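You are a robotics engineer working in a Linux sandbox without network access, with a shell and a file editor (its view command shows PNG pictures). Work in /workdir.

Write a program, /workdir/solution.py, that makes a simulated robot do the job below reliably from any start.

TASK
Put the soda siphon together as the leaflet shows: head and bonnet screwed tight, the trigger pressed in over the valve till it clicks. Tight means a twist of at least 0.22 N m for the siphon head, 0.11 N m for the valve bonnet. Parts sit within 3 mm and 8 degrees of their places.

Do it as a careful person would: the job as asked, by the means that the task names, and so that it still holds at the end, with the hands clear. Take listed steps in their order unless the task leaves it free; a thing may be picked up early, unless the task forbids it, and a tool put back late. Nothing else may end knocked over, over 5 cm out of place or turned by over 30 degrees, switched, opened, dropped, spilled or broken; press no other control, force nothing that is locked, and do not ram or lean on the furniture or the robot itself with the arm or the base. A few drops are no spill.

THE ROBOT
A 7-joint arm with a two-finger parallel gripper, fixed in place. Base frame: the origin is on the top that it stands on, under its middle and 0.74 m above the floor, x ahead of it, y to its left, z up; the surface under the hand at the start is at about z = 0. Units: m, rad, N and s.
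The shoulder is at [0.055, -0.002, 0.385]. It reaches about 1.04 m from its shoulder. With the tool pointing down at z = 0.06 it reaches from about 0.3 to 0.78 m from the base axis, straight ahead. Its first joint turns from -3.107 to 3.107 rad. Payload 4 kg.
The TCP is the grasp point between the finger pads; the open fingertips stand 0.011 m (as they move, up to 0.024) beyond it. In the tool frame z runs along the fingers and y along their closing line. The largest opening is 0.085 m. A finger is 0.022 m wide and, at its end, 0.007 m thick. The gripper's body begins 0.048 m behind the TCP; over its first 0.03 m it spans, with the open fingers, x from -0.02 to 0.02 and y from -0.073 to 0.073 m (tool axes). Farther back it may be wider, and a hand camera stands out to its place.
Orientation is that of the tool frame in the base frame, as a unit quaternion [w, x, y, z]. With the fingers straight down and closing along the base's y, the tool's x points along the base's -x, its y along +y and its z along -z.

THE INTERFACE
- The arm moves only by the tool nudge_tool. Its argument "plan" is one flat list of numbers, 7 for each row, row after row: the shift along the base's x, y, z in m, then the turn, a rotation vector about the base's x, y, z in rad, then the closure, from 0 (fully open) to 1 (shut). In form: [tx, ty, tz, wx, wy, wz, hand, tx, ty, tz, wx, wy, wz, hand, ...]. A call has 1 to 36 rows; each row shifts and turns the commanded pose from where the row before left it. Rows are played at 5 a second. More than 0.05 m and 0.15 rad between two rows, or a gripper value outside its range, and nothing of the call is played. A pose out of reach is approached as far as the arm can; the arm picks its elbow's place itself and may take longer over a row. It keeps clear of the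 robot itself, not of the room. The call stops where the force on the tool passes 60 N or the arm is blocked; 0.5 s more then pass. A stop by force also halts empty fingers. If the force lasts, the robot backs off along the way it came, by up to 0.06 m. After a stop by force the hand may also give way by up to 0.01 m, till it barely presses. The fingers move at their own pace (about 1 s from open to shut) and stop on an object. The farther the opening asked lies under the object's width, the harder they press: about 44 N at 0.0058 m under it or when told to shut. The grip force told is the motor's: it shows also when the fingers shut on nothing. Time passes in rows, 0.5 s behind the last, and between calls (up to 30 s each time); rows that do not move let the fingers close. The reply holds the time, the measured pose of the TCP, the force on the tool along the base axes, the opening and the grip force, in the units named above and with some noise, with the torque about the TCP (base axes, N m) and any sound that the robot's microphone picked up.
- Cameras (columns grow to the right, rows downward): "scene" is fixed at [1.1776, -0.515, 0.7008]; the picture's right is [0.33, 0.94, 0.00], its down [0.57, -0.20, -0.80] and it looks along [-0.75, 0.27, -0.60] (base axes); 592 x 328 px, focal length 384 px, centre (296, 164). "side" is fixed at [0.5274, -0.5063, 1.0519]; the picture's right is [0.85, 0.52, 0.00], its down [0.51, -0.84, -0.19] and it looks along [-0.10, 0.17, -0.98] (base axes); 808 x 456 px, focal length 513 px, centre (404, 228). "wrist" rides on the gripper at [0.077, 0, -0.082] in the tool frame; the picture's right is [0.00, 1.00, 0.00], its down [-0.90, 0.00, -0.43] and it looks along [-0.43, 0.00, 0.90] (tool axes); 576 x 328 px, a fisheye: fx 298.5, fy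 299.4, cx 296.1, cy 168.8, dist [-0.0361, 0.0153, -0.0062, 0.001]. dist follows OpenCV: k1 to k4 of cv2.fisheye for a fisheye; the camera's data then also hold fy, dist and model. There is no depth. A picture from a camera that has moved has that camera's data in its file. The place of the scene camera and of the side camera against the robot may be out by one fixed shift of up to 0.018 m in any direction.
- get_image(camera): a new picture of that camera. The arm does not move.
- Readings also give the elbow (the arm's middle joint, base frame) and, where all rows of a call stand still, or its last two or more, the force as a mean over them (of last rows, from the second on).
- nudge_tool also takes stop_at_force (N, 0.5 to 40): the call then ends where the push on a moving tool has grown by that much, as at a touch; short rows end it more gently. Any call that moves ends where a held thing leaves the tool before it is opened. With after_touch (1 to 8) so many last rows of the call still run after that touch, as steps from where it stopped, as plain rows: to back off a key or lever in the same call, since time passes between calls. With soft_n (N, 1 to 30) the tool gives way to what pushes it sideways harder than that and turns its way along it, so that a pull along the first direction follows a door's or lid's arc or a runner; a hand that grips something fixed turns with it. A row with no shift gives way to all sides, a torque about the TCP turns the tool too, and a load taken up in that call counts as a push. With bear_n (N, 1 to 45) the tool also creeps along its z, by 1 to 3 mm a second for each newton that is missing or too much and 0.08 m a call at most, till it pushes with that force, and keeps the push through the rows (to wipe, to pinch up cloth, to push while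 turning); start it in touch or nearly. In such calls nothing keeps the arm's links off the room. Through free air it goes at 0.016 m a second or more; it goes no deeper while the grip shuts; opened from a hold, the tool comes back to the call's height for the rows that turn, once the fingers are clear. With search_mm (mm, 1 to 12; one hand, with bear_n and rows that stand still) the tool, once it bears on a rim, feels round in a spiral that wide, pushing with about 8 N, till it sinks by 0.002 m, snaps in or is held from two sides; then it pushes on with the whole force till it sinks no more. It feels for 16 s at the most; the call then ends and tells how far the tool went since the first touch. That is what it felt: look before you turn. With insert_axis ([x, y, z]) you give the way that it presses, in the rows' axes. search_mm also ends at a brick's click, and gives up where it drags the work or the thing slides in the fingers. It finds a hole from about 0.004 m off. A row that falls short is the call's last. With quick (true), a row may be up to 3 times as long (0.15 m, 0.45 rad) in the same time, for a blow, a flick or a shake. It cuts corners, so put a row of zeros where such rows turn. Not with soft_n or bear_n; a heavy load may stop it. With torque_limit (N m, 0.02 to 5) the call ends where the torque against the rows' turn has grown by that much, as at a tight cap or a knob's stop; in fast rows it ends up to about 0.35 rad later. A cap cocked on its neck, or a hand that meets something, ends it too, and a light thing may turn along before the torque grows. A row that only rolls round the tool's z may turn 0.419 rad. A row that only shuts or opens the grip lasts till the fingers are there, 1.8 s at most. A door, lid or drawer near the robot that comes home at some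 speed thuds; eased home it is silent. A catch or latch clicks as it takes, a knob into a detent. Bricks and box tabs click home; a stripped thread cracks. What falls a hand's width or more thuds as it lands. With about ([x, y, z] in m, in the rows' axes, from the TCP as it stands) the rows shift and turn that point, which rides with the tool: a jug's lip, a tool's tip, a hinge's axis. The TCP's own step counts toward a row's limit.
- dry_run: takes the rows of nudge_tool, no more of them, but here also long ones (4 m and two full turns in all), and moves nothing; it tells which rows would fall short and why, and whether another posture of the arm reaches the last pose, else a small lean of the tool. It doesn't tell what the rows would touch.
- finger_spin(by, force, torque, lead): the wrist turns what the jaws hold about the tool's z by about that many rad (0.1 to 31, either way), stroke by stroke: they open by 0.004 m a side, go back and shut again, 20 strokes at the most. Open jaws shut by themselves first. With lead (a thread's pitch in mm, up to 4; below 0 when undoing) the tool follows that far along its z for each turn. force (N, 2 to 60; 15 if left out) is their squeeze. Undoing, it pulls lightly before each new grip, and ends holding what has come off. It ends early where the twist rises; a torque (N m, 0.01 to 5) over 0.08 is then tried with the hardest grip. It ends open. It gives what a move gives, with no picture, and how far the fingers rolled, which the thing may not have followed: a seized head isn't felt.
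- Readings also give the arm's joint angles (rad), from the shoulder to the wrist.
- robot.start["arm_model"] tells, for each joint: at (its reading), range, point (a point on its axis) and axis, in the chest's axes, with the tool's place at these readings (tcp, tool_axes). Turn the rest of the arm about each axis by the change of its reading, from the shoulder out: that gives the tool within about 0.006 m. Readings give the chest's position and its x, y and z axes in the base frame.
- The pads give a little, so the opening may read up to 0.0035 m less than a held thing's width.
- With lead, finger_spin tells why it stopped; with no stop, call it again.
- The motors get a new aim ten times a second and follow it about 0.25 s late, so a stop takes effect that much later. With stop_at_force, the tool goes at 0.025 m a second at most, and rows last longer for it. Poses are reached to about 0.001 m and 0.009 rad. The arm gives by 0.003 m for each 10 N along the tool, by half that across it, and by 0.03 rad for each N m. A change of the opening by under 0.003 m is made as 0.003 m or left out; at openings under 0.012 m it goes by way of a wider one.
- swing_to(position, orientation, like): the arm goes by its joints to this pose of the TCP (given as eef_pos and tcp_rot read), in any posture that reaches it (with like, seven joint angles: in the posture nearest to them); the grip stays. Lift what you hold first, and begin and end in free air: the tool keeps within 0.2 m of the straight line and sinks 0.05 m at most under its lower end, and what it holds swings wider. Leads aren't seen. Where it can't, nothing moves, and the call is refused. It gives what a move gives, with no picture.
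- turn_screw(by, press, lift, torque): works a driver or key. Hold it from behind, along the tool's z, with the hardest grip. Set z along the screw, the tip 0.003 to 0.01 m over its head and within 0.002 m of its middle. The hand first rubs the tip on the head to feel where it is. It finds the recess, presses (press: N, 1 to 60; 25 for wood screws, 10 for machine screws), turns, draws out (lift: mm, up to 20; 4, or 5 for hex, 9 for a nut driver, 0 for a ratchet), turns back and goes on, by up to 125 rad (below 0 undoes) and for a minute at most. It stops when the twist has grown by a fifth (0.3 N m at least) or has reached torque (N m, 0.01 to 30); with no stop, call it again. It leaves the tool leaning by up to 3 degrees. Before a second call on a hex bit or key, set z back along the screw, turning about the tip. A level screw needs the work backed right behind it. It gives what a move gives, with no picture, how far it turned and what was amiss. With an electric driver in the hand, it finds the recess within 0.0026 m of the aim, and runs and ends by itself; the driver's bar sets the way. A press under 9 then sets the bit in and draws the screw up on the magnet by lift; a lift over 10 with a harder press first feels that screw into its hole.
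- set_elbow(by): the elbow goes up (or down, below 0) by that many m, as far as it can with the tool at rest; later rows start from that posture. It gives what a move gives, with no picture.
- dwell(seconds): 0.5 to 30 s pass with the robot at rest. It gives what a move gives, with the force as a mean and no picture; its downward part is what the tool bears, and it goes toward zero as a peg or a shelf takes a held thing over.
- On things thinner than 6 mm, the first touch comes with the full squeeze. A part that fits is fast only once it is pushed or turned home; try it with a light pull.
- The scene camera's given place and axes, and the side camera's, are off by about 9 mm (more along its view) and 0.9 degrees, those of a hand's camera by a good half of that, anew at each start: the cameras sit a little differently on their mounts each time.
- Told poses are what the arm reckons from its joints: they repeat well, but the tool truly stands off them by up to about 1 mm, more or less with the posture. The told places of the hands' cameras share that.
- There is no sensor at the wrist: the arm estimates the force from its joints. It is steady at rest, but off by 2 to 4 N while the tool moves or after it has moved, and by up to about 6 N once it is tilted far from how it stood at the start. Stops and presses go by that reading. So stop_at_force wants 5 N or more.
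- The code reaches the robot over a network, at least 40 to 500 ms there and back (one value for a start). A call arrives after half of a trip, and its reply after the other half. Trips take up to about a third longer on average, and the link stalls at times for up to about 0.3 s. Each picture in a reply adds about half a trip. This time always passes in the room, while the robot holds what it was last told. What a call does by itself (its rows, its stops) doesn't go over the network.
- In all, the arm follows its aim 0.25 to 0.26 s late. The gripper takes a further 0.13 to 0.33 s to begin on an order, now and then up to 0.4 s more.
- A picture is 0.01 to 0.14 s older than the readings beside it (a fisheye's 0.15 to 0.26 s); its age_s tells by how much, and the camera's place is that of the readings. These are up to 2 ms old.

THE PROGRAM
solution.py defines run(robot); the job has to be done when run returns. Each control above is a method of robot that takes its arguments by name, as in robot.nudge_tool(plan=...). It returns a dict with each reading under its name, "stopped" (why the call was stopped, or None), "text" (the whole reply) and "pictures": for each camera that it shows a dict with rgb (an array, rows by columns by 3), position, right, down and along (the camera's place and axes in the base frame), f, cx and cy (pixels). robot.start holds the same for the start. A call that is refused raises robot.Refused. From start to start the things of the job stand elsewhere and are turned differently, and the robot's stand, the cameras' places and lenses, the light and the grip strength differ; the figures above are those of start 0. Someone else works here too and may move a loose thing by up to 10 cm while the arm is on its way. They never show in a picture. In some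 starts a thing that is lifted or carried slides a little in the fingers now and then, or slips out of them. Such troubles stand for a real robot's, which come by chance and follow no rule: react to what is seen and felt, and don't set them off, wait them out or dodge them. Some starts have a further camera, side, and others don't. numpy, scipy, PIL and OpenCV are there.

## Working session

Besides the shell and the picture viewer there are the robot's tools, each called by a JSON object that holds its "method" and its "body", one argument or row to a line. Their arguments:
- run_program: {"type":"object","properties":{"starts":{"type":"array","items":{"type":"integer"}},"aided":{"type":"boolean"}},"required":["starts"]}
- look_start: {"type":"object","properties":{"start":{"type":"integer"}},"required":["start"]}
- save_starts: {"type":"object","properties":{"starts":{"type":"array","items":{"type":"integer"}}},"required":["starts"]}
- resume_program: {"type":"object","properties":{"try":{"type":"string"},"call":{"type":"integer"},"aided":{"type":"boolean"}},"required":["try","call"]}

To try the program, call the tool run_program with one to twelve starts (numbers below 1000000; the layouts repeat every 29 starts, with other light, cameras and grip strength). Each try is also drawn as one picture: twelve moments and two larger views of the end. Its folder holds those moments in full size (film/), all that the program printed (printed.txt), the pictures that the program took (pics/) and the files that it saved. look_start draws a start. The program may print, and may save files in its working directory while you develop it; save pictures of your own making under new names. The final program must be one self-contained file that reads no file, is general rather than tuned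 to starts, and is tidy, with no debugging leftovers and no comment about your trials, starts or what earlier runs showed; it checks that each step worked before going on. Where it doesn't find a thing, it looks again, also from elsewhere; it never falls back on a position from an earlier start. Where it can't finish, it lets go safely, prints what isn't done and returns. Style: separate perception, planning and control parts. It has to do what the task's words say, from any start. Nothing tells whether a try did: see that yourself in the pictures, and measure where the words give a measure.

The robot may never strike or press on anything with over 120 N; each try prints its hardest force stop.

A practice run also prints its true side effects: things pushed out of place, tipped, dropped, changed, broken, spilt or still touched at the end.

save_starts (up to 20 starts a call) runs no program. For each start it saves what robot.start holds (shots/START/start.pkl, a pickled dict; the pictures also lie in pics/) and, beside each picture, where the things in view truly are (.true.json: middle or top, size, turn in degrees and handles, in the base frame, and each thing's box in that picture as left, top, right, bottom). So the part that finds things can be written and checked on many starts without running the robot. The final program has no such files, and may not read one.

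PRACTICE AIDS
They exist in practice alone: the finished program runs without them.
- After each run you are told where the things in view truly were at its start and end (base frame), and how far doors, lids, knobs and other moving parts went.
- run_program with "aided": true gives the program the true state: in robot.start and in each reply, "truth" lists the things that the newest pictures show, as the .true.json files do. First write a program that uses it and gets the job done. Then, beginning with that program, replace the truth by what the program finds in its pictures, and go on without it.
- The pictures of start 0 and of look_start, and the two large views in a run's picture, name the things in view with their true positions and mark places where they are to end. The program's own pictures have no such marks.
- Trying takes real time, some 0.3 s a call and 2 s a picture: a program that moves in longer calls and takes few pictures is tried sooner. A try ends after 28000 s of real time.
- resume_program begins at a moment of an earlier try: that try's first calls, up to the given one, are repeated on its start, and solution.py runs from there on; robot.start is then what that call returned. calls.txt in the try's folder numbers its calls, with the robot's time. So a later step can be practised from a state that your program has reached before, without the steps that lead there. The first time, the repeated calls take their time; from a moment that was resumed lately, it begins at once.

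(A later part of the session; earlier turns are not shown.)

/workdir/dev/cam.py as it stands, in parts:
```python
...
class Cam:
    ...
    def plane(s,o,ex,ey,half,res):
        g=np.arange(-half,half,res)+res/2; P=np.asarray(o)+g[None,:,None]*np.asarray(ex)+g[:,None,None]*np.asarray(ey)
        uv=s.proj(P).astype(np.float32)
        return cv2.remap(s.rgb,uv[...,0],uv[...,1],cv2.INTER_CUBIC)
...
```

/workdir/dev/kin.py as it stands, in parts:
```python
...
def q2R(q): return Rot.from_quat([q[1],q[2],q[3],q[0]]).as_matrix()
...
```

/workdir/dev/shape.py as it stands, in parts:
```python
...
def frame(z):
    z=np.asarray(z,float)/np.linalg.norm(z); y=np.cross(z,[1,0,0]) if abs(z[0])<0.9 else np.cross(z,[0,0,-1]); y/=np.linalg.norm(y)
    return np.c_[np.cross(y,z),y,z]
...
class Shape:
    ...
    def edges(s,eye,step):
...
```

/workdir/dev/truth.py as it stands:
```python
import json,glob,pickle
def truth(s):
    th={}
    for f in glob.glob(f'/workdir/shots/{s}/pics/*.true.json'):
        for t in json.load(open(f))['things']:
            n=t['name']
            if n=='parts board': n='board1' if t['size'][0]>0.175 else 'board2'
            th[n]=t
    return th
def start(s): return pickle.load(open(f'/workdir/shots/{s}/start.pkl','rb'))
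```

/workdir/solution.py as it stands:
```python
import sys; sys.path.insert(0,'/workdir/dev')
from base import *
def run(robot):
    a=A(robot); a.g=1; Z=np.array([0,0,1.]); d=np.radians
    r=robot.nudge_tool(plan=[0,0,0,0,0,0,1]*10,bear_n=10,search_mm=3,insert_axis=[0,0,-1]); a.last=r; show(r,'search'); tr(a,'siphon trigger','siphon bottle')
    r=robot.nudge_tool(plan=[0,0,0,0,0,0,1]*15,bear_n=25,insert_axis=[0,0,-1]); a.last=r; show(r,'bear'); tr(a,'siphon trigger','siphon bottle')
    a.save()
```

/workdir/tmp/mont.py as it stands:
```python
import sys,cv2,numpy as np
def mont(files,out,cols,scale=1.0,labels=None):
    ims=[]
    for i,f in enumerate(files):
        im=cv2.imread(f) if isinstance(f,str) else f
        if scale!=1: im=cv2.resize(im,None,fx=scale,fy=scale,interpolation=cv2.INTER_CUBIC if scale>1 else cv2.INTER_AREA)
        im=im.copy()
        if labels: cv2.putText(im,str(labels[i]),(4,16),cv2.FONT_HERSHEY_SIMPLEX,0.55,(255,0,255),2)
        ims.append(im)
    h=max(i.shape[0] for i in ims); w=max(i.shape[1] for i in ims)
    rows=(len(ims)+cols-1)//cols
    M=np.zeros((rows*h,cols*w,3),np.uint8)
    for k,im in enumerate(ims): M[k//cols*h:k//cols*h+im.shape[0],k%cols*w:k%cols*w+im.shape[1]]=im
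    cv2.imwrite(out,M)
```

```bash
cd /workdir && python - <<'EOF'
import sys; sys.path.insert(0,'dev')
from kin import *
np.set_printoptions(precision=4,suppress=True)
for run in ('004_start0','005_start8','011_start8','021_start8'):
    o=[]
    for e in pickle.load(open(f'runs/{run}/log.pkl','rb')):
        if e['cam']!='wrist': continue
        st=e['state']; w=e['pic']; R=q2R(st['tcp_rot']); o.append(np.r_[R.T@(np.array(w['position'])-st['eef_pos']),R.T@w['along'],R.T@w['right']])
    o=np.array(o); print(run,len(o),o.mean(0),o.std(0),sep='\n')
EOF
cat > src/a_geometry.py <<'EOF'
"""Puts the soda siphon together: tube, seal, head, stem, spring, bonnet, trigger.

The file has five parts: geometry, the models of the things, perception, planning and control.
Poses are 4 x 4 matrices in the base frame; lengths are in m, but models are drawn in mm.
"""
import itertools
from dataclasses import dataclass, field
from functools import cached_property
from math import acos, atan2, cos, hypot, pi, radians, sin, sqrt, tan

import cv2
import numpy as np
from scipy.spatial import ConvexHull
from scipy.spatial.transform import Rotation

MM = 0.001
X, Y, Z = np.eye(3)


# ----------------------------------------------------------------------------------------------
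# Geometry
# ----------------------------------------------------------------------------------------------

def unit(v):
    v = np.asarray(v, float)
    return v / (np.linalg.norm(v, axis=-1, keepdims=True) + 1e-12)


def wrap(angle, period=2 * pi):
    return (angle + period / 2) % period - period / 2


def pose(rotation=None, position=(0, 0, 0)):
    T = np.eye(4)
    if rotation is not None:
        T[:3, :3] = rotation
    T[:3, 3] = position
    return T


def shift(*offset):
    """The pose that shifts by a vector, or by x, y and z."""
    return pose(position=np.ravel(offset))


def turn(axis, angle):
    """The pose that turns about a unit axis through the origin."""
    (x, y, z), c, s = axis, cos(angle), sin(angle)
    k = 1 - c
    return np.array([[c + x * x * k, x * y * k - z * s, x * z * k + y * s, 0],
                     [x * y * k + z * s, c + y * y * k, y * z * k - x * s, 0],
                     [x * z * k - y * s, y * z * k + x * s, c + z * z * k, 0],
                     [0, 0, 0, 1]])


def turned(T, rotvec, about=None):
    """A pose turned by a rotation vector about a point, by default its own origin."""
    about = T[:3, 3] if about is None else np.asarray(about)
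    return shift(about) @ turn(unit(rotvec), np.linalg.norm(rotvec)) @ shift(-about) @ T


def inverse(T):
    return pose(T[:3, :3].T, -T[:3, :3].T @ T[:3, 3])


def apply(T, points):
    return np.asarray(points) @ T[:3, :3].T + T[:3, 3]


def rotvec_between(A, B):
    """The rotation vector that takes pose A's axes to pose B's."""
    return cv2.Rodrigues(B[:3, :3] @ A[:3, :3].T)[0].ravel()


def rotvec_onto(a, b):
    """The least rotation that takes direction a to direction b."""
    normal = np.cross(a, b)
    angle = atan2(np.linalg.norm(normal), np.dot(a, b))
    return angle * (unit(normal) if np.linalg.norm(normal) > 1e-9 else axes_along(a)[:, 0])


def axes_along(z, x_hint=None):
    """A rotation with this z axis, its x axis as near to the hint as may be."""
    z = unit(z)
    if x_hint is None:
        x_hint = X if abs(z[0]) < 0.9 else -Z
    y = unit(np.cross(z, x_hint))
    return np.column_stack([np.cross(y, z), y, z])


def heading(angle):
    return np.array([cos(angle), sin(angle), 0.0])


def yaw_of(T):
    return atan2(T[1, 0], T[0, 0])


def tilt_of(T):
    return acos(np.clip(T[2, 2], -1, 1))


def circle(count):
    return np.arange(count) * 2 * pi / count


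def segment_distance(points, a, b):
    t = np.clip((points - a) @ (b - a) / ((b - a) @ (b - a) + 1e-12), 0, 1)
    return np.linalg.norm(points - a - t[:, None] * (b - a), axis=1)


class Prism:
    """A convex solid between two like polygons, drawn in mm."""

    def __init__(self, lower, upper, colour):
        a, b = np.asarray(lower, float) * MM, np.asarray(upper, float) * MM
        n = len(a)
        i = np.arange(n)
        j = (i + 1) % n
        self.colour = colour
        self.vertices = np.vstack([a, b])
        caps = [np.cross(c[n // 3] - c[0], c[2 * n // 3] - c[0]) for c in (a, b)]
        normals = unit(np.vstack([np.cross(b[j] - a[i], b[i] - a[j]), *caps]))
        on_face = np.vstack([a, a[0], b[0]])
        outward = np.sum(normals * (on_face - self.vertices.mean(0)), axis=1)
        self.normals = normals * np.sign(outward)[:, None]
        self.offsets = np.sum(self.normals * on_face, axis=1)
        # Each edge is its two vertices and its two faces.
        self.edges = np.vstack([np.c_[j, j + n, i, j], np.c_[i, j, i, np.full(n, n)],
                                np.c_[i + n, j + n, i, np.full(n, n + 1)]])
        self.sharp = np.sum(self.normals[self.edges[:, 2]] * self.normals[self.edges[:, 3]], axis=1) < 0.8

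    def span(self, origins, directions):
        """Where along each ray it enters and leaves the solid; a miss enters after it leaves."""
        rate = directions @ self.normals.T
        t = (self.offsets - 0.1 * MM - origins @ self.normals.T) / np.where(np.abs(rate) < 1e-12, 1e-12, rate)
        return np.where(rate < 0, t, -np.inf).max(axis=1), np.where(rate >= 0, t, np.inf).min(axis=1)

    def depth(self, points):
        """How far inside the solid each point lies; negative outside."""
        return (self.offsets - points @ self.normals.T).min(axis=1)

    def surface(self, spacing):
        """Points on the surface, about this far apart."""
        def between(p, q):
            count = int(np.linalg.norm(q - p, axis=-1).max() / spacing) + 2
            return np.linspace(p, q, count)

        a, b = np.split(self.vertices, 2)
        outline = np.concatenate([between(np.stack([a[i - 1], b[i - 1]]), np.stack([a[i], b[i]]))
                                  for i in range(len(a))])
        low, high = outline[:, 0], outline[:, 1]
        sheets = [between(low, high), between(low, 0 * low + a.mean(0)), between(high, 0 * high + b.mean(0))]
        points = np.concatenate([sheet.reshape(-1, 3) for sheet in sheets])
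        return points[np.unique(np.round(points / (0.8 * spacing)), axis=0, return_index=True)[1]]


def rod(start, end, radius, colour, end_radius=None, sides=24):
    rim = np.array([heading(a) for a in circle(sides)]) @ axes_along(np.subtract(end, start)).T
    rim *= 1 + 3.3 / sides ** 2
    return Prism(start + radius * rim, end + (end_radius or radius) * rim, colour)


def drum(z0, z1, radius, colour, top_radius=None, x=0):
    return rod([x, 0, z0], [x, 0, z1], radius, colour, top_radius)


def block(x0, x1, y0, y1, z0, z1, colour):
    corners = [(x0, y0), (x1, y0), (x1, y1), (x0, y1)]
    return Prism([(x, y, z0) for x, y in corners], [(x, y, z1) for x, y in corners], colour)


def slab(profile, half_width, colour):
    """A convex profile in x and z, drawn out along y."""
    return Prism([(x, -half_width, z) for x, z in profile], [(x, half_width, z) for x, z in profile], colour)


def round_mouth(z, radius, facing=1, x=0):
    return np.array([radius * heading(a) + [x, 0, z] for a in circle(24)]) * MM, facing * Z


def square_mouth(z, half, x=0):
    return np.array([(x + u * half, v * half, z) for u, v in ((-1, -1), (1, -1), (1, 1), (-1, 1))]) * MM, Z


class Shape:
    """A thing's model: convex solids, and the outlines of the holes in their faces."""

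    def __init__(self, solids, mouths=(), spacing=3 * MM):
        self.solids, self.mouths, self.spacing = list(solids), mouths, spacing
        self.vertices = np.vstack([solid.vertices for solid in solids])
        self.middle = (self.vertices.min(0) + self.vertices.max(0)) / 2
        self.half = np.ptp(self.vertices, axis=0) / 2
        self.radius = np.linalg.norm(self.vertices - self.middle, axis=1).max()

    @cached_property
    def points(self):
        points = np.vstack([solid.surface(self.spacing) for solid in self.solids])
        return points[np.max([solid.depth(points) for solid in self.solids], axis=0) < 0.5 * MM]

    def hides(self, points, eye):
        """Which points the shape hides from the eye."""
        directions = unit(eye - points)
        hidden = np.zeros(len(points), bool)
        for solid in self.solids:
            near, far = solid.span(points, directions)
            hidden |= (near < far) & (far > 0)
        return hidden

    def outline(self, eye, step):
        """Points on the edges that the eye sees, and the edges' directions there."""
        starts, ends = [], []
        for solid in self.solids:
            facing = solid.normals @ eye > solid.offsets
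            one, other = facing[solid.edges[:, 2]], facing[solid.edges[:, 3]]
            seen = solid.edges[(one != other) | (solid.sharp & one)]
            starts.append(solid.vertices[seen[:, 0]])
            ends.append(solid.vertices[seen[:, 1]])
        for rim, normal in self.mouths:
            if (eye - rim[0]) @ normal > 0:
                starts.append(rim)
                ends.append(np.roll(rim, 1, axis=0))
        starts, spans = np.vstack(starts), np.vstack(ends) - np.vstack(starts)
        lengths = np.linalg.norm(spans, axis=1)
        marks = np.arange(step / 2, lengths.sum(), step)
        edge = np.searchsorted(np.cumsum(lengths), marks)
        part = 1 - (np.cumsum(lengths)[edge] - marks) / lengths[edge]
        points = starts[edge] + part[:, None] * spans[edge]
        seen = ~self.hides(points, eye)
        return points[seen], unit(spans[edge])[seen]

    def lowest(self, T):
        return apply(T, self.vertices)[:, 2].min()


@dataclass
class Thing:
    """A shape at a pose, which may be off by the slack."""
    shape: Shape
    pose: np.ndarray
    slack: float = 1 * MM

    @property
    def middle(self):
        return apply(self.pose, self.shape.middle)
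EOF
```

```text
004_start0
40
[ 0.0779 -0.0004 -0.0818 -0.4301  0.0001  0.9028 -0.0009  1.     -0.0006]
[0.0002 0.0002 0.0002 0.0009 0.001  0.0004 0.0009 0.     0.0009]
005_start8
37
[ 0.078  -0.0004 -0.0818 -0.4308 -0.0003  0.9025  0.0006  1.      0.0006]
[0.0001 0.0002 0.0002 0.0011 0.0008 0.0005 0.0009 0.     0.0008]
011_start8
14
[ 0.0778 -0.0005 -0.0817 -0.4314  0.0002  0.9022  0.0005  1.      0.0001]
[0.0001 0.0002 0.0002 0.0006 0.001  0.0003 0.0005 0.     0.0009]
021_start8
7
[ 0.0781 -0.0004 -0.0816 -0.4311 -0.0005  0.9023  0.0001  1.      0.0006]
[0.0002 0.0002 0.0003 0.0011 0.001  0.0005 0.0011 0.     0.0011]
```

```bash
cd /workdir && cat > src/b_models.py <<'EOF'


# ----------------------------------------------------------------------------------------------
# Models of the hand, the parts and the fixtures
# ----------------------------------------------------------------------------------------------

FULL_OPENING = 85 * MM
PAD_WIDTH, PAD_LENGTH = 22 * MM, 37.5 * MM


def fingertip(width):
    """How far the fingertips stand beyond the TCP at this opening."""
    return sqrt(0.0571 ** 2 - (width / 2 - 0.0049) ** 2) - 0.0324


def finger_blocks(narrow, wide):
    """Limits (mm, tool frame) of what the finger on the +y side sweeps between two openings."""
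    inner, outer = narrow / 2 / MM, wide / 2 / MM
    far, near = fingertip(narrow) / MM, fingertip(wide) / MM
    return [(-11, 11, inner, outer + 7, near - 38, far),
            (-11, 11, inner + 7, outer + 13, near - 38, far - 7),
            (-14, 14, inner, outer + 20, near - 50, far - 34),
            (-20, 20, min(inner, 8), outer + 31, -78, far - 46)]


HAND_BODY = [(-30, 30, -43, 43, -105, -48), (-40, 40, -40, 40, -155, -90), (-56, 0, -17, 17, -124, -82),
             (35, 102, -30, 30, -125, -72), (0, 83, -48, 48, -168, -120), (-46, 46, -46, 46, -310, -150)]


def hand_boxes(narrow, wide):
    """Middles and half sizes of boxes, in the tool frame, that hold the whole hand."""
    finger = finger_blocks(narrow, wide)
    mirrored = [(x0, x1, -y1, -y0, z0, z1) for x0, x1, y0, y1, z0, z1 in finger]
    limits = np.reshape(finger + mirrored + HAND_BODY, (-1, 3, 2)) * MM
    return limits.mean(axis=2), np.diff(limits, axis=2)[..., 0] / 2


TUBE = Shape([drum(0, 107, 4.5, "white"), drum(107, 115, 4.5, "white", 7.5), drum(115, 118, 13.5, "white"),
              drum(118, 132, 6.3, "white")])
SEAL = Shape([drum(0, 5, 13.5, "red")], [round_mouth(5, 7), round_mouth(0, 7, -1)])
HEAD = Shape([drum(0, 21, 20.5, "steel"), drum(21, 31, 20.5, "steel", 15.5), drum(31, 48, 15.5, "steel"),
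              drum(48, 58, 9, "steel"), rod([10, 0, 38], [41, 0, 38], 4, "steel", sides=12),
              rod([41, 0, 38], [57, 0, 21], 4, "steel", sides=12), block(-40.5, -12, -7, 7, 31, 35, "steel"),
              block(-40.5, -25.5, -7, 7, 35, 48, "steel")],
             [round_mouth(0, 16, -1), round_mouth(58, 7), square_mouth(48, 5, -33)])
STEM = Shape([drum(0, 6, 6.5, "black"), drum(6, 46, 3.3, "brass")], spacing=2 * MM)
SPRING = Shape([drum(0, 24, 6.25, "steel")], spacing=2 * MM)
BONNET = Shape([drum(0, 22, 16, "brass")], [round_mouth(22, 3.75), round_mouth(0, 10, -1)])
TRIGGER = Shape([block(-4, 4, -4, 4, 0, 46.5, "black"), block(-8.5, 38, -7, 7, 46.5, 55, "black"),
                 slab([(-8.5, 55), (-8.5, 46.5), (-42, 26.5), (-46, 33.5)], 7, "black")], spacing=2 * MM)

BOTTLE = Shape([drum(8, 102, 41, "blue"), drum(102, 116, 41, "blue", 38), drum(116, 130, 38, "blue", 28),
                drum(130, 137, 28, "blue", 15), drum(137, 155, 15, "steel")], [round_mouth(155, 9)], spacing=5 * MM)
HOLDER = Shape([block(-57, 57, -57, 57, 0, 13, "brown")], [square_mouth(13, 45)], spacing=4 * MM)
TUBE_BOARD = Shape([block(-90, 90, -45, 45, 0, 12, "wood"), drum(12, 72, 11, "wood", x=-60),
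                    drum(12, 24, 10, "wood"), drum(12, 24, 11, "wood", x=55)], spacing=4 * MM)
PIN_BOARD = Shape([block(-85, 85, -45, 45, 0, 12, "wood"), drum(12, 30, 4, "wood", x=-45),
                   block(17, 37, -10, 10, 12, 34, "wood")], spacing=4 * MM)
LEAFLET = Shape([Prism([(-210, y, z) for y, z in ((-96, 0), (96, 265), (96, 0))],
                       [(210, y, z) for y, z in ((-96, 0), (96, 265), (96, 0))], "paper")], spacing=12 * MM)
STAND = Shape([block(-140, 90, -90, 260, 0, 100, "black"), drum(100, 420, 60, "white", x=60)], spacing=15 * MM)
EOF
cat > src/d_planning.py <<'EOF'


# ----------------------------------------------------------------------------------------------
# Planning
# ----------------------------------------------------------------------------------------------

class Kinematics:
    """The arm's joints: forward from the robot's own model, inverse from a plain 7-joint arm."""

    SHOULDER = np.array([0.06, 0.0, 0.385])
    UPPER_ARM, FOREARM, HAND = 0.4208, 0.3143, 0.3095
    SWIVELS = (0.0, 0.35, -0.35, 0.7, -0.7)

    def __init__(self, start):
        model = start["arm_model"]
        chest = pose(np.transpose(start["chest axes"]), start["chest position"])
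        self.zero, self.limits = np.array(model["at"]), np.array(model["range"])
        self.points = apply(chest, model["point"])
        self.axes = unit(np.array(model["axis"]) @ chest[:3, :3].T)
        self.tool = chest @ pose(np.transpose(model["tool_axes"]), model["tcp"])

    def forward(self, q):
        """The tool's pose, and a point on each joint's axis and that axis."""
        T, points, axes = np.eye(4), np.empty((7, 3)), np.empty((7, 3))
        for i, (point, axis) in enumerate(zip(self.points, self.axes)):
            points[i], axes[i] = apply(T, point), T[:3, :3] @ axis
            joint = turn(axis, q[i] - self.zero[i])
            joint[:3, 3] = point - joint[:3, :3] @ point
            T = T @ joint
        return T @ self.tool, points, axes

    def solve(self, T, q, margin=0.08):
        """The joints near q that bring the tool to a pose, or as near to it as they can."""
        low, high = self.limits[:, 0] + margin, self.limits[:, 1] - margin
        low[3] = 0.3
        for _ in range(25):
            now, points, axes = self.forward(q)
            error = np.r_[T[:3, 3] - now[:3, 3], 0.3 * rotvec_between(now, T)]
            if np.abs(error).max() < 0.5 * MM:
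                break
            J = np.vstack([np.cross(axes, now[:3, 3] - points).T, 0.3 * axes.T])
            step = J.T @ np.linalg.solve(J @ J.T + 4e-4 * np.eye(6), error)
            q = np.clip(q + step * min(1, 0.3 / np.abs(step).max()), low, high)
        return q

    def in_reach(self, T):
        """Whether the wrist can be where each of these tool poses needs it."""
        wrist = T[..., :3, 3] - self.HAND * T[..., :3, 2] - self.SHOULDER
        distance = np.linalg.norm(wrist, axis=-1)
        return (distance > 0.29) & (distance < 0.722) & (np.hypot(wrist[..., 0], wrist[..., 1]) > 0.13)

    def postures(self, T):
        """Elbow-up joint angles for a tool pose, by the elbow's swivel and the wrist's flip."""
        if not self.in_reach(T):
            return {}
        wrist = T[:3, 3] - self.HAND * T[:3, 2] - self.SHOULDER
        distance = np.linalg.norm(wrist)
        line = wrist / distance
        up = unit(Z - line[2] * line)
        along = (self.UPPER_ARM ** 2 - self.FOREARM ** 2 + distance ** 2) / (2 * distance)
        found = {}
        for swivel in self.SWIVELS:
            elbow = along * line + sqrt(self.UPPER_ARM ** 2 - along ** 2) * apply(turn(line, swivel), up)
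            q1, q2 = atan2(elbow[1], elbow[0]), acos(elbow[2] / self.UPPER_ARM)
            upper = turn(Z, q1) @ turn(Y, q2)
            forearm = (wrist - elbow) @ upper[:3, :3]
            q3, q4 = -atan2(forearm[1], forearm[0]), acos(np.clip(forearm[2] / self.FOREARM, -1, 1))
            W = (upper @ turn(Z, -q3) @ turn(Y, q4)).T @ T @ turn(Z, pi)
            q5, q6, q7 = -atan2(W[1, 2], W[0, 2]), acos(np.clip(W[2, 2], -1, 1)), -atan2(W[2, 1], -W[2, 0])
            for flip, hand in enumerate([(q5, q6, q7), (wrap(q5 + pi), -q6, wrap(q7 + pi))]):
                q = np.array([q1, q2, q3, q4, *hand])
                if abs(q3) < 1.6 and np.all((q > self.limits[:, 0] + 0.15) & (q < self.limits[:, 1] - 0.15)):
                    found[swivel, flip] = q
        return found

    @staticmethod
    def strain(q):
        """How awkward a posture is: elbow swung out, forearm rolled, arm or wrist straight."""
        return 0.5 * abs(q[2]) + 0.25 * abs(q[4]) + 2 * max(0, 0.6 - q[3]) + 3 * max(0, 0.35 - abs(q[5]))


@dataclass
class Load:
    """A part in the hand, and its pose in the tool frame."""
    part: "Part"
    pose: np.ndarray


class World:
    """What is known to stand where."""

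    def __init__(self):
        self.things = {"stand": Thing(STAND, np.eye(4), 8 * MM)}
        self.wall = None

    def box_clearance(self, T, middles, halves, skip=(), enough=0.06):
        """The least gap between some boxes, given in the frame T, and the things and the wall."""
        back, least = inverse(T), enough
        for name, thing in self.things.items():
            if name in skip:
                continue
            local = back @ thing.pose
            rough = np.linalg.norm(np.maximum(np.abs(apply(local, thing.shape.middle) - middles) - halves, 0), axis=1)
            near = rough - thing.shape.radius - thing.slack < least
            if near.any():
                beyond = np.abs(apply(local, thing.shape.points) - middles[near, None]) - halves[near, None]
                gaps = np.linalg.norm(np.maximum(beyond, 0), axis=2) + np.minimum(beyond.max(axis=2), 0)
                least = min(least, gaps.min() - thing.slack)
        if self.wall is not None:
            normal, offset = self.wall
            least = min(least, offset - (apply(T, middles) @ normal + halves @ np.abs(normal @ T[:3, :3])).max())
        return least

    def hand_clearance(self, T, narrow, wide=None, skip=()):
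        """The least gap round the hand at a tool pose. Only the fingertips may graze the table."""
        middles, halves = hand_boxes(narrow, wide or narrow)
        heights = apply(T, middles)[:, 2] - halves @ np.abs(T[2, :3])
        heights[-len(HAND_BODY):] -= 6 * MM
        return min(heights.min(), self.box_clearance(T, middles, halves, skip))

    def load_clearance(self, T, load):
        shape, held = load.part.shape, T @ load.pose
        return min(shape.lowest(held), self.box_clearance(held, shape.middle[None], shape.half[None]))

    def arm_clearance(self, joints):
        """The least gap round the forearm, from the points on the joints' axes."""
        elbow, wrist = joints[3], joints[5]
        forearm = pose(axes_along(wrist - elbow), (elbow + wrist) / 2)
        half = np.array([[0.05, 0.05, np.linalg.norm(wrist - elbow) / 2 + 0.05]])
        return min(wrist[2] - 0.07, self.box_clearance(forearm, np.zeros((1, 3)), half, skip=("stand",)))

    def blocks_view(self, eye, target, skip=()):
        return any(thing.shape.hides(apply(inverse(thing.pose), target[None]), apply(inverse(thing.pose), eye))[0]
                   for name, thing in self.things.items() if name not in skip)


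class Planner:
    """Finds postures, ways through free air, places to look from, and grips."""

    MARGIN = 15 * MM
    JOINT_WEIGHTS = np.array([1, 1, 0.7, 0.7, 0.5, 0.5, 0.25])

    def __init__(self, kinematics, world):
        self.kinematics, self.world = kinematics, world
        self.random = np.random.default_rng(0)

    def effort(self, q, other):
        return float(np.abs(q - other) @ self.JOINT_WEIGHTS)

    def posture(self, poses, near):
        """Cost and joints of the best posture for the first pose from which the others are reached."""
        choices = [self.kinematics.postures(T) for T in poses]
        ranked = []
        for key, q in choices[0].items():
            if all(key in other and np.abs(other[key] - q).max() < 1.0 for other in choices[1:]):
                strain = max(self.kinematics.strain(choice[key]) for choice in choices)
                ranked.append((strain + 0.2 * self.effort(q, near), key))
        for cost, key in sorted(ranked):
            if all(self.world.arm_clearance(self.kinematics.forward(choice[key])[1]) > self.MARGIN
                   for choice in (choices[0], choices[-1])):
                return cost, choices[0][key]
        return None

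    def clearance(self, q, width, load):
        T, joints, _ = self.kinematics.forward(q)
        gaps = [self.world.hand_clearance(T, width), self.world.arm_clearance(joints)]
        return min(gaps + ([self.world.load_clearance(T, load)] if load else []))

    def is_free(self, a, b, width, load, ends):
        """Whether the straight way between two postures keeps its margin; less will do near the ends."""
        reach = np.abs(b - a) @ [0.8, 0.8, 0.5, 0.6, 0.35, 0.35, 0.12] + 1e-9
        t = 0.0
        while t <= 1:
            q = a + t * (b - a)
            gap = self.clearance(q, width, load)
            if gap < min([self.MARGIN] + [room - 2 * MM + 0.03 * self.effort(q, end) for end, room in ends]):
                return False
            t += max(gap, 10 * MM) / reach
        return True

    def path(self, start, goal, width, load=None):
        """Postures that lead from start to goal, rising as far as the things between call for."""
        ends = [(q, self.clearance(q, width, load)) for q in (start, goal)]

        def free(way):
            return all(self.is_free(a, b, width, load, ends) for a, b in zip(way, way[1:]))

        def raised(q, height):
            T = self.kinematics.forward(q)[0]
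            return self.kinematics.solve(shift(Z * (height - T[2, 3])) @ T, q) if height > T[2, 3] + 0.01 else q

        lowest = min(self.kinematics.forward(q)[0][2, 3] for q in (start, goal))
        for height in np.arange(lowest, 0.6, 0.05):
            way = [start, raised(start, height), raised(goal, height), goal]
            if free(way):
                return way
        for _ in range(150):
            one, other = (raised(q, self.random.uniform(0.1, 0.45)) for q in (start, goal))
            via = (one + other) / 2 + self.random.normal(0, 0.35, 7) - [0, 0.3, 0, 0, 0, 0, 0]
            way = [start, one, np.clip(via, *(self.kinematics.limits + [0.2, -0.2]).T), other, goal]
            if free(way):
                return way
        return None

    def swings(self, a, b):
        """The way from one posture to another, cut into steps whose tool paths are nearly straight."""
        if np.abs(b - a).max() < 0.005:
            return []
        line = np.array([self.kinematics.forward(a + t * (b - a))[0][:3, 3] for t in np.linspace(0, 1, 7)])
        straight = (segment_distance(line, line[0], line[-1]).max() < 0.05
                    and line[:, 2].min() > min(line[0, 2], line[-1, 2]) - 0.02)
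        if straight and np.abs(b - a)[:6].max() < 1.2 and abs(b[6] - a[6]) < 2.6:
            return [b]
        return self.swings(a, (a + b) / 2) + self.swings((a + b) / 2, b)

    def viewpoints(self, target, distance, slants, near, width, others=(), skip=()):
        """Tool poses and postures, best first, from which the hand camera sees a point above the fingers.

        Directions unlike the others (unit vectors from the point to earlier viewpoints) are preferred.
        """
        ranked = []
        for slant, azimuth, roll in itertools.product(slants, circle(12), circle(8)):
            toward_eye = sin(slant) * heading(azimuth) + cos(slant) * Z
            eye = target + distance * toward_eye
            camera = pose(axes_along(-toward_eye, heading(azimuth + pi / 2)), eye) @ turn(Z, roll) @ turn(X, -0.14)
            T = camera @ inverse(HAND_CAMERA)
            if T[2, 2] < -0.55 and self.kinematics.in_reach(T):
                alike = max([toward_eye @ other for other in others], default=0)
                cost = 1 + T[2, 2] + 12 * max(0, alike - 0.72) + 0.5 * abs(slant - slants[0])
                postures = self.kinematics.postures(T).values()
                moves = [self.kinematics.strain(q) + 0.3 * self.effort(q, near) for q in postures]
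                if moves:
                    ranked.append((cost + min(moves), len(ranked), T, eye))
        for _, _, T, eye in sorted(ranked):
            if self.world.hand_clearance(T, width) > 2 * self.MARGIN and not self.world.blocks_view(eye, target, skip):
                found = self.posture([T], near)
                if found:
                    yield T, found[1]
EOF
cat > src/e_control.py <<'EOF'


# ----------------------------------------------------------------------------------------------
# Control
# ----------------------------------------------------------------------------------------------

class Setback(Exception):
    """A step went wrong in a way that another try may mend."""


class Dropped(Setback):
    """The held part left the fingers."""


class Arm:
    """The robot's moves, in absolute poses."""

    MOST_ROWS = 34

    def __init__(self, robot):
        self.robot, self.reading = robot, robot.start
        self.aim, self.opening = self.pose, self.width
        self.load = None

    @property
    def pose(self):
        w, x, y, z = self.reading["tcp_rot"]
        return pose(Rotation.from_quat([x, y, z, w]).as_matrix(), self.reading["eef_pos"])

    @property
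    def joints(self):
        return np.array(self.reading["joint angles"])

    @property
    def width(self):
        return min(self.reading["width"], FULL_OPENING)

    @property
    def stopped(self):
        return self.reading["stopped"] or ""

    def heard(self, *sounds):
        lines = [line for line in self.reading["text"].splitlines() if line.startswith("heard")]
        return any(sound in line for line in lines for sound in sounds)

    def _note(self, reading, aim):
        """Takes in a reply. Where the tool didn't get to its aim, the aim is where it is."""
        self.reading = reading
        astray = (np.linalg.norm(self.pose[:3, 3] - aim[:3, 3]) > 3 * MM
                  or np.linalg.norm(rotvec_between(self.pose, aim)) > 0.04)
        self.aim = self.pose if astray or self.stopped else aim
        if self.load and ("left the tool" in self.stopped or self.reading["grip_force"] < 1):
            self.load = None
            raise Dropped("it slipped out of the fingers")
        return not (astray or self.stopped)

    def play(self, steps, aim, **options):
        """Plays rows of shifts and turns at the present opening. Tells whether the aim was reached."""
        closure = float(np.clip(1 - self.opening / FULL_OPENING, 0, 1))
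        plan = [float(number) for step in steps for number in (*step, closure)]
        return self._note(self.robot.nudge_tool(plan=plan, **options), aim)

    def move(self, T, step=20 * MM, turn_step=0.1, **options):
        """Goes straight to a pose, by rows of about these lengths."""
        way = np.r_[T[:3, 3] - self.aim[:3, 3], rotvec_between(self.aim, T)]
        rows = max(np.linalg.norm(way[:3]) / step, np.linalg.norm(way[3:]) / turn_step)
        rows = int(np.clip(np.ceil(rows), 1, self.MOST_ROWS))
        return self.play([way / rows] * rows + [np.zeros(6)] * (0 if options else 1), T, **options)

    def move_by(self, offset, **options):
        return self.move(shift(offset) @ self.aim, **options)

    def swing(self, T, like):
        x, y, z, w = Rotation.from_matrix(T[:3, :3]).as_quat()
        try:
            reading = self.robot.swing_to(position=T[:3, 3].tolist(), orientation=[w, x, y, z], like=like.tolist())
        except self.robot.Refused as refusal:
            raise Setback(f"the arm refused a move ({refusal})") from None
        if not self._note(reading, T) and self.stopped:
            raise Setback(f"the arm was stopped on its way ({self.stopped})")

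    def set_opening(self, opening):
        if abs(opening - self.opening) > 0.5 * MM:
            self.opening = opening
            self.play([np.zeros(6)], self.aim)

    def release(self, opening):
        self.load = None
        self.set_opening(opening)

    def picture(self, camera):
        return self.robot.get_image(camera=camera)["pictures"][camera]


class Mover:
    """Takes the arm through free air along planned ways."""

    def __init__(self, arm, planner):
        self.arm, self.planner = arm, planner

    def travel(self, T, posture=None):
        arm, planner = self.arm, self.planner
        if posture is None:
            found = planner.posture([T], arm.joints)
            if not found:
                raise Setback("a pose is out of reach")
            posture = found[1]
        goal = planner.kinematics.solve(T, posture)
        way = planner.path(arm.joints, goal, arm.width, arm.load)
        if way is None:
            raise Setback("no free way was found")
        steps = [q for a, b in zip(way, way[1:]) for q in planner.swings(a, b)]
        for q in steps[:-1]:
            arm.swing(planner.kinematics.forward(q)[0], q)
        arm.swing(T, goal)
EOF
cat >> src/b_models.py <<'EOF'
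HAND_CAMERA = pose(axes_along([-0.43, 0, 0.903], Y), [0.078, 0, -0.0817])
EOF
cat > build.sh <<'EOF'
#!/bin/bash
# usage: build.sh [extra files...]  -> solution.py
cd /workdir && cat src/[a-z]_*.py "$@" > solution.py && python -c "import ast;ast.parse(open('solution.py').read())" && cat src/[a-z]_*.py > dev/sol.py
EOF
chmod +x build.sh; ./build.sh; cat > tmp/bt.py <<'EOF'
import sys,json; sys.path[:0]=['tmp','dev']
from truth import *; from cam import *
out={}
for s in range(29):
    T=truth(s)
    if 'siphon bottle' in T: b=T['siphon bottle']; out[s]=b['centre'][:2]+[b['yaw']]; continue
    c=Cam(start(s)['pictures']['side']); im=c.plane([0.4,-0.1,0.11],[1,0,0],[0,1,0],0.7,0.004).astype(float)
    m=((im[...,2]>1.5*im[...,0]+10)).astype(np.float32); m=cv2.blur(m,(20,20)); y,x=np.unravel_index(m.argmax(),m.shape)
    out[s]=[round(0.4-0.7+x*0.004,3),round(-0.8+y*0.004,3),{6:180,16:-45}.get(s,0)]; print(s,out[s],m.max(),T['dip tube']['centre'])
json.dump(out,open('dev/bottles.json','w'))
EOF
python tmp/bt.py
```

```text
6 [np.float64(0.48), np.float64(0.04), 180] 0.6025 [0.831, 0.051, 0.078]
15 [np.float64(0.504), np.float64(-0.232), 0] 0.5525 [0.215, -0.308, 0.078]
16 [np.float64(0.3), np.float64(-0.42), -45] 0.715 [0.158, -0.219, 0.078]
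18 [np.float64(0.396), np.float64(-0.248), 0] 0.5925 [0.092, -0.266, 0.078]
24 [np.float64(0.564), np.float64(-0.152), 0] 0.5925 [0.25, -0.178, 0.078]
```

```bash
cd /workdir && cat > dev/collect.py <<'EOF'


import json, pickle, os, re, sys, time
sys.path.insert(0,'/workdir/dev')
import truth as TR
def part_pose(n,t):
    d=radians; Rm=turn(Z,d(t['yaw'])); sh={'dip tube':TUBE,'neck seal':SEAL,'valve stem':STEM,'valve spring':SPRING,'siphon head':HEAD,'valve bonnet':BONNET,'siphon trigger':TRIGGER,'board1':TUBE_BOARD,'board2':PIN_BOARD,'leaflet':LEAFLET}[n]
    if n=='siphon head' and t['tilt']>45: Rm=Rm@turn(Y,d(11))@turn(X,d(99.5))
    elif t['tilt']>45: Rm=Rm@turn(X,d(t['tilt']))
    return Thing(sh,shift(t['centre'])@Rm@shift(-sh.middle),4*MM)
def run(robot):
    s=int(re.search(r'start(\d+)',os.getcwd()).group(1))%29
    arm=Arm(robot); world=World(); kin=Kinematics(robot.start); pl=Planner(kin,world); mv=Mover(arm,pl)
    bx,by,byaw=json.load(open('/workdir/dev/bottles.json'))[str(s)]; B=shift(bx,by,0)@turn(Z,radians(byaw))
    world.things['bottle']=Thing(BOTTLE,B); world.things['holder']=Thing(HOLDER,B); world.things['leaflet']=Thing(LEAFLET,B@shift(0,0.28,0),0.04)
    world.wall=(B[:3,1],B[:3,1]@B[:3,3]+0.45)
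    T0=TR.truth(s)
    for n,t in T0.items():
        if n!='siphon bottle': world.things[n]=part_pose(n,t)
    log=[]
    def pic(tag,cam='wrist'):
        r=robot.get_image(camera=cam); log.append(dict(tag=tag,cam=cam,pic=r['pictures'][cam],tool=arm.pose,width=arm.width,aim=arm.aim,q=arm.joints,truth=r.get('truth')))
    def down(a): return turn(Z,a)@turn(X,pi)
    out=atan2(by,bx-0.06)
    try:
        for z,yaws in ((0.34,(135,45,-45,-135)),(0.205,(-135,-45,45,135))):
            for a in yaws:
                mv.travel(shift(bx,by,z)@down(out+radians(a))); pic(f'over{z}')
            if z>0.3:
                for w in (0.04,0.014): arm.set_opening(w); pic('finger')
                arm.set_opening(0.085)
        def look(tag,target,dist,slants,n,skip=()):
            dirs=[]
            for i in range(n):
                t0=time.time()
                for T,q in pl.viewpoints(target,dist,slants,arm.joints,arm.width,dirs,skip):
                    try: mv.travel(T,q); break
                    except Setback as e: print(tag,e)
                else: print(tag,'no view'); return
                pic(tag); dirs.append(unit((T@HAND_CAMERA)[:3,3]-target))
        for sx in (-0.27,0.27):
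            look('survey',apply(B,[sx,-0.03,0.03]),0.36,(0.25,0.45),2,skip=list(T0))
        for n in ('dip tube','neck seal','siphon head','valve stem','valve spring','valve bonnet','siphon trigger'):
            look(n,np.array(T0[n]['centre'])+(0.04*Z if n=='dip tube' else 0),0.18,(0.5,0.3,0.7),2,skip=(n,'board1') if n in('dip tube',) else (n,))
        pic('end','scene')
    finally:
        pickle.dump(log,open('log.pkl','wb'))
    e=np.array([l['tool'][:3,3]-l['aim'][:3,3] for l in log])*1000; print('err',e.mean(0).round(2),e.std(0).round(2),'cpu',round(time.process_time()))
EOF
./build.sh dev/collect.py
```

```text
(no output)
```

{"method": "run_program", "body": {
  "starts": [0,3],
  "aided": true
}}

```text
start 0: the program ran to its end; ended at 172 s after 73 calls; force stops 0; side effects: none; picture: runs/025_start0/film.png
truly, at the start (base frame, m): dip tube middle [0.146, -0.303, 0.078], turned -19.0 degrees; neck seal middle [0.203, -0.323, 0.027], turned -19.0 degrees; valve stem middle [0.288, -0.156, 0.023], turned -100.0 degrees; valve spring middle [0.48, -0.378, 0.012], turned 133.0 degrees; siphon head middle [0.671, -0.306, 0.016], turned 146.0 degrees; valve bonnet middle [0.826, -0.108, 0.011], turned -52.0 degrees; siphon trigger middle [0.521, -0.13, 0.007], turned -85.0 degrees; parts board middle [0.203, -0.323, 0.036], turned -19.0 degrees; siphon bottle middle [0.45, -0.24, 0.078], turned 0.0 degrees
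truly, at the end (base frame, m): dip tube middle [0.146, -0.303, 0.078], turned -19.0 degrees; neck seal middle [0.203, -0.323, 0.027], turned -19.0 degrees; valve stem middle [0.288, -0.156, 0.023], turned -100.0 degrees; valve spring middle [0.48, -0.378, 0.012], turned 133.0 degrees; siphon head middle [0.671, -0.306, 0.016], turned 146.0 degrees; valve bonnet middle [0.826, -0.108, 0.011], turned -52.0 degrees; siphon trigger middle [0.521, -0.13, 0.007], turned -85.0 degrees; siphon bottle middle [0.45, -0.24, 0.078], turned 0.0 degrees; parts board middle [0.69, -0.2, 0.017], turned 0.0 degrees; leaflet middle [0.472, 0.047, 0.133], turned -2.0 degrees; parts board middle [0.203, -0.323, 0.036], turned -19.0 degrees
err [ 0.11  0.02 -0.03] [0.3  0.32 0.28] cpu 4

start 3: the program ran to its end; ended at 200 s after 74 calls; force stops 0; side effects: none; picture: runs/025_start3/film.png
truly, at the start (base frame, m): dip tube middle [0.83, -0.09, 0.078], turned 153.0 degrees; neck seal middle [0.776, -0.063, 0.027], turned 153.0 degrees; valve stem middle [0.527, -0.097, 0.023], turned -138.0 degrees; valve spring middle [0.386, -0.14, 0.012], turned 20.0 degrees; siphon head middle [0.515, 0.093, 0.016], turned -48.0 degrees; valve bonnet middle [0.373, 0.145, 0.011], turned 173.0 degrees; siphon trigger middle [0.287, -0.142, 0.007], turned -1.0 degrees; siphon bottle middle [0.55, -0.01, 0.078], turned 180.0 degrees
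truly, at the end (base frame, m): dip tube middle [0.83, -0.09, 0.078], turned 153.0 degrees; neck seal middle [0.776, -0.063, 0.027], turned 153.0 degrees; valve stem middle [0.527, -0.097, 0.023], turned -138.0 degrees; valve spring middle [0.379, -0.193, 0.012], turned 20.0 degrees; siphon head middle [0.515, 0.093, 0.016], turned -48.0 degrees; valve bonnet middle [0.373, 0.145, 0.011], turned 173.0 degrees; siphon trigger middle [0.287, -0.142, 0.007], turned -1.0 degrees; parts board middle [0.31, -0.05, 0.017], turned 180.0 degrees; siphon bottle middle [0.55, -0.01, 0.078], turned 180.0 degrees; leaflet middle [0.668, -0.294, 0.133], turned 177.0 degrees
err [ 0.05  0.   -0.1 ] [0.26 0.24 0.27] cpu 5
```

```bash
cd /workdir && cat > tmp/v.py <<'EOF'
import sys,pickle,glob; sys.path[:0]=['tmp','dev']
from mont import *
L=pickle.load(open(sorted(glob.glob(f'runs/{sys.argv[1]}/log.pkl'))[-1],'rb'))
idx=[int(x) for x in sys.argv[2].split(',')] if len(sys.argv)>2 and sys.argv[2]!='all' else range(len(L))
sc=float(sys.argv[3]) if len(sys.argv)>3 else 0.55
mont([L[i]['pic']['rgb'][...,::-1] for i in idx],'tmp/m1.png',max(1,int(1750/(576*sc))),labels=[f"{i} {L[i]['tag']}" for i in idx],scale=sc)
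EOF
python tmp/v.py 025_start3
```

```text
(no output)
```

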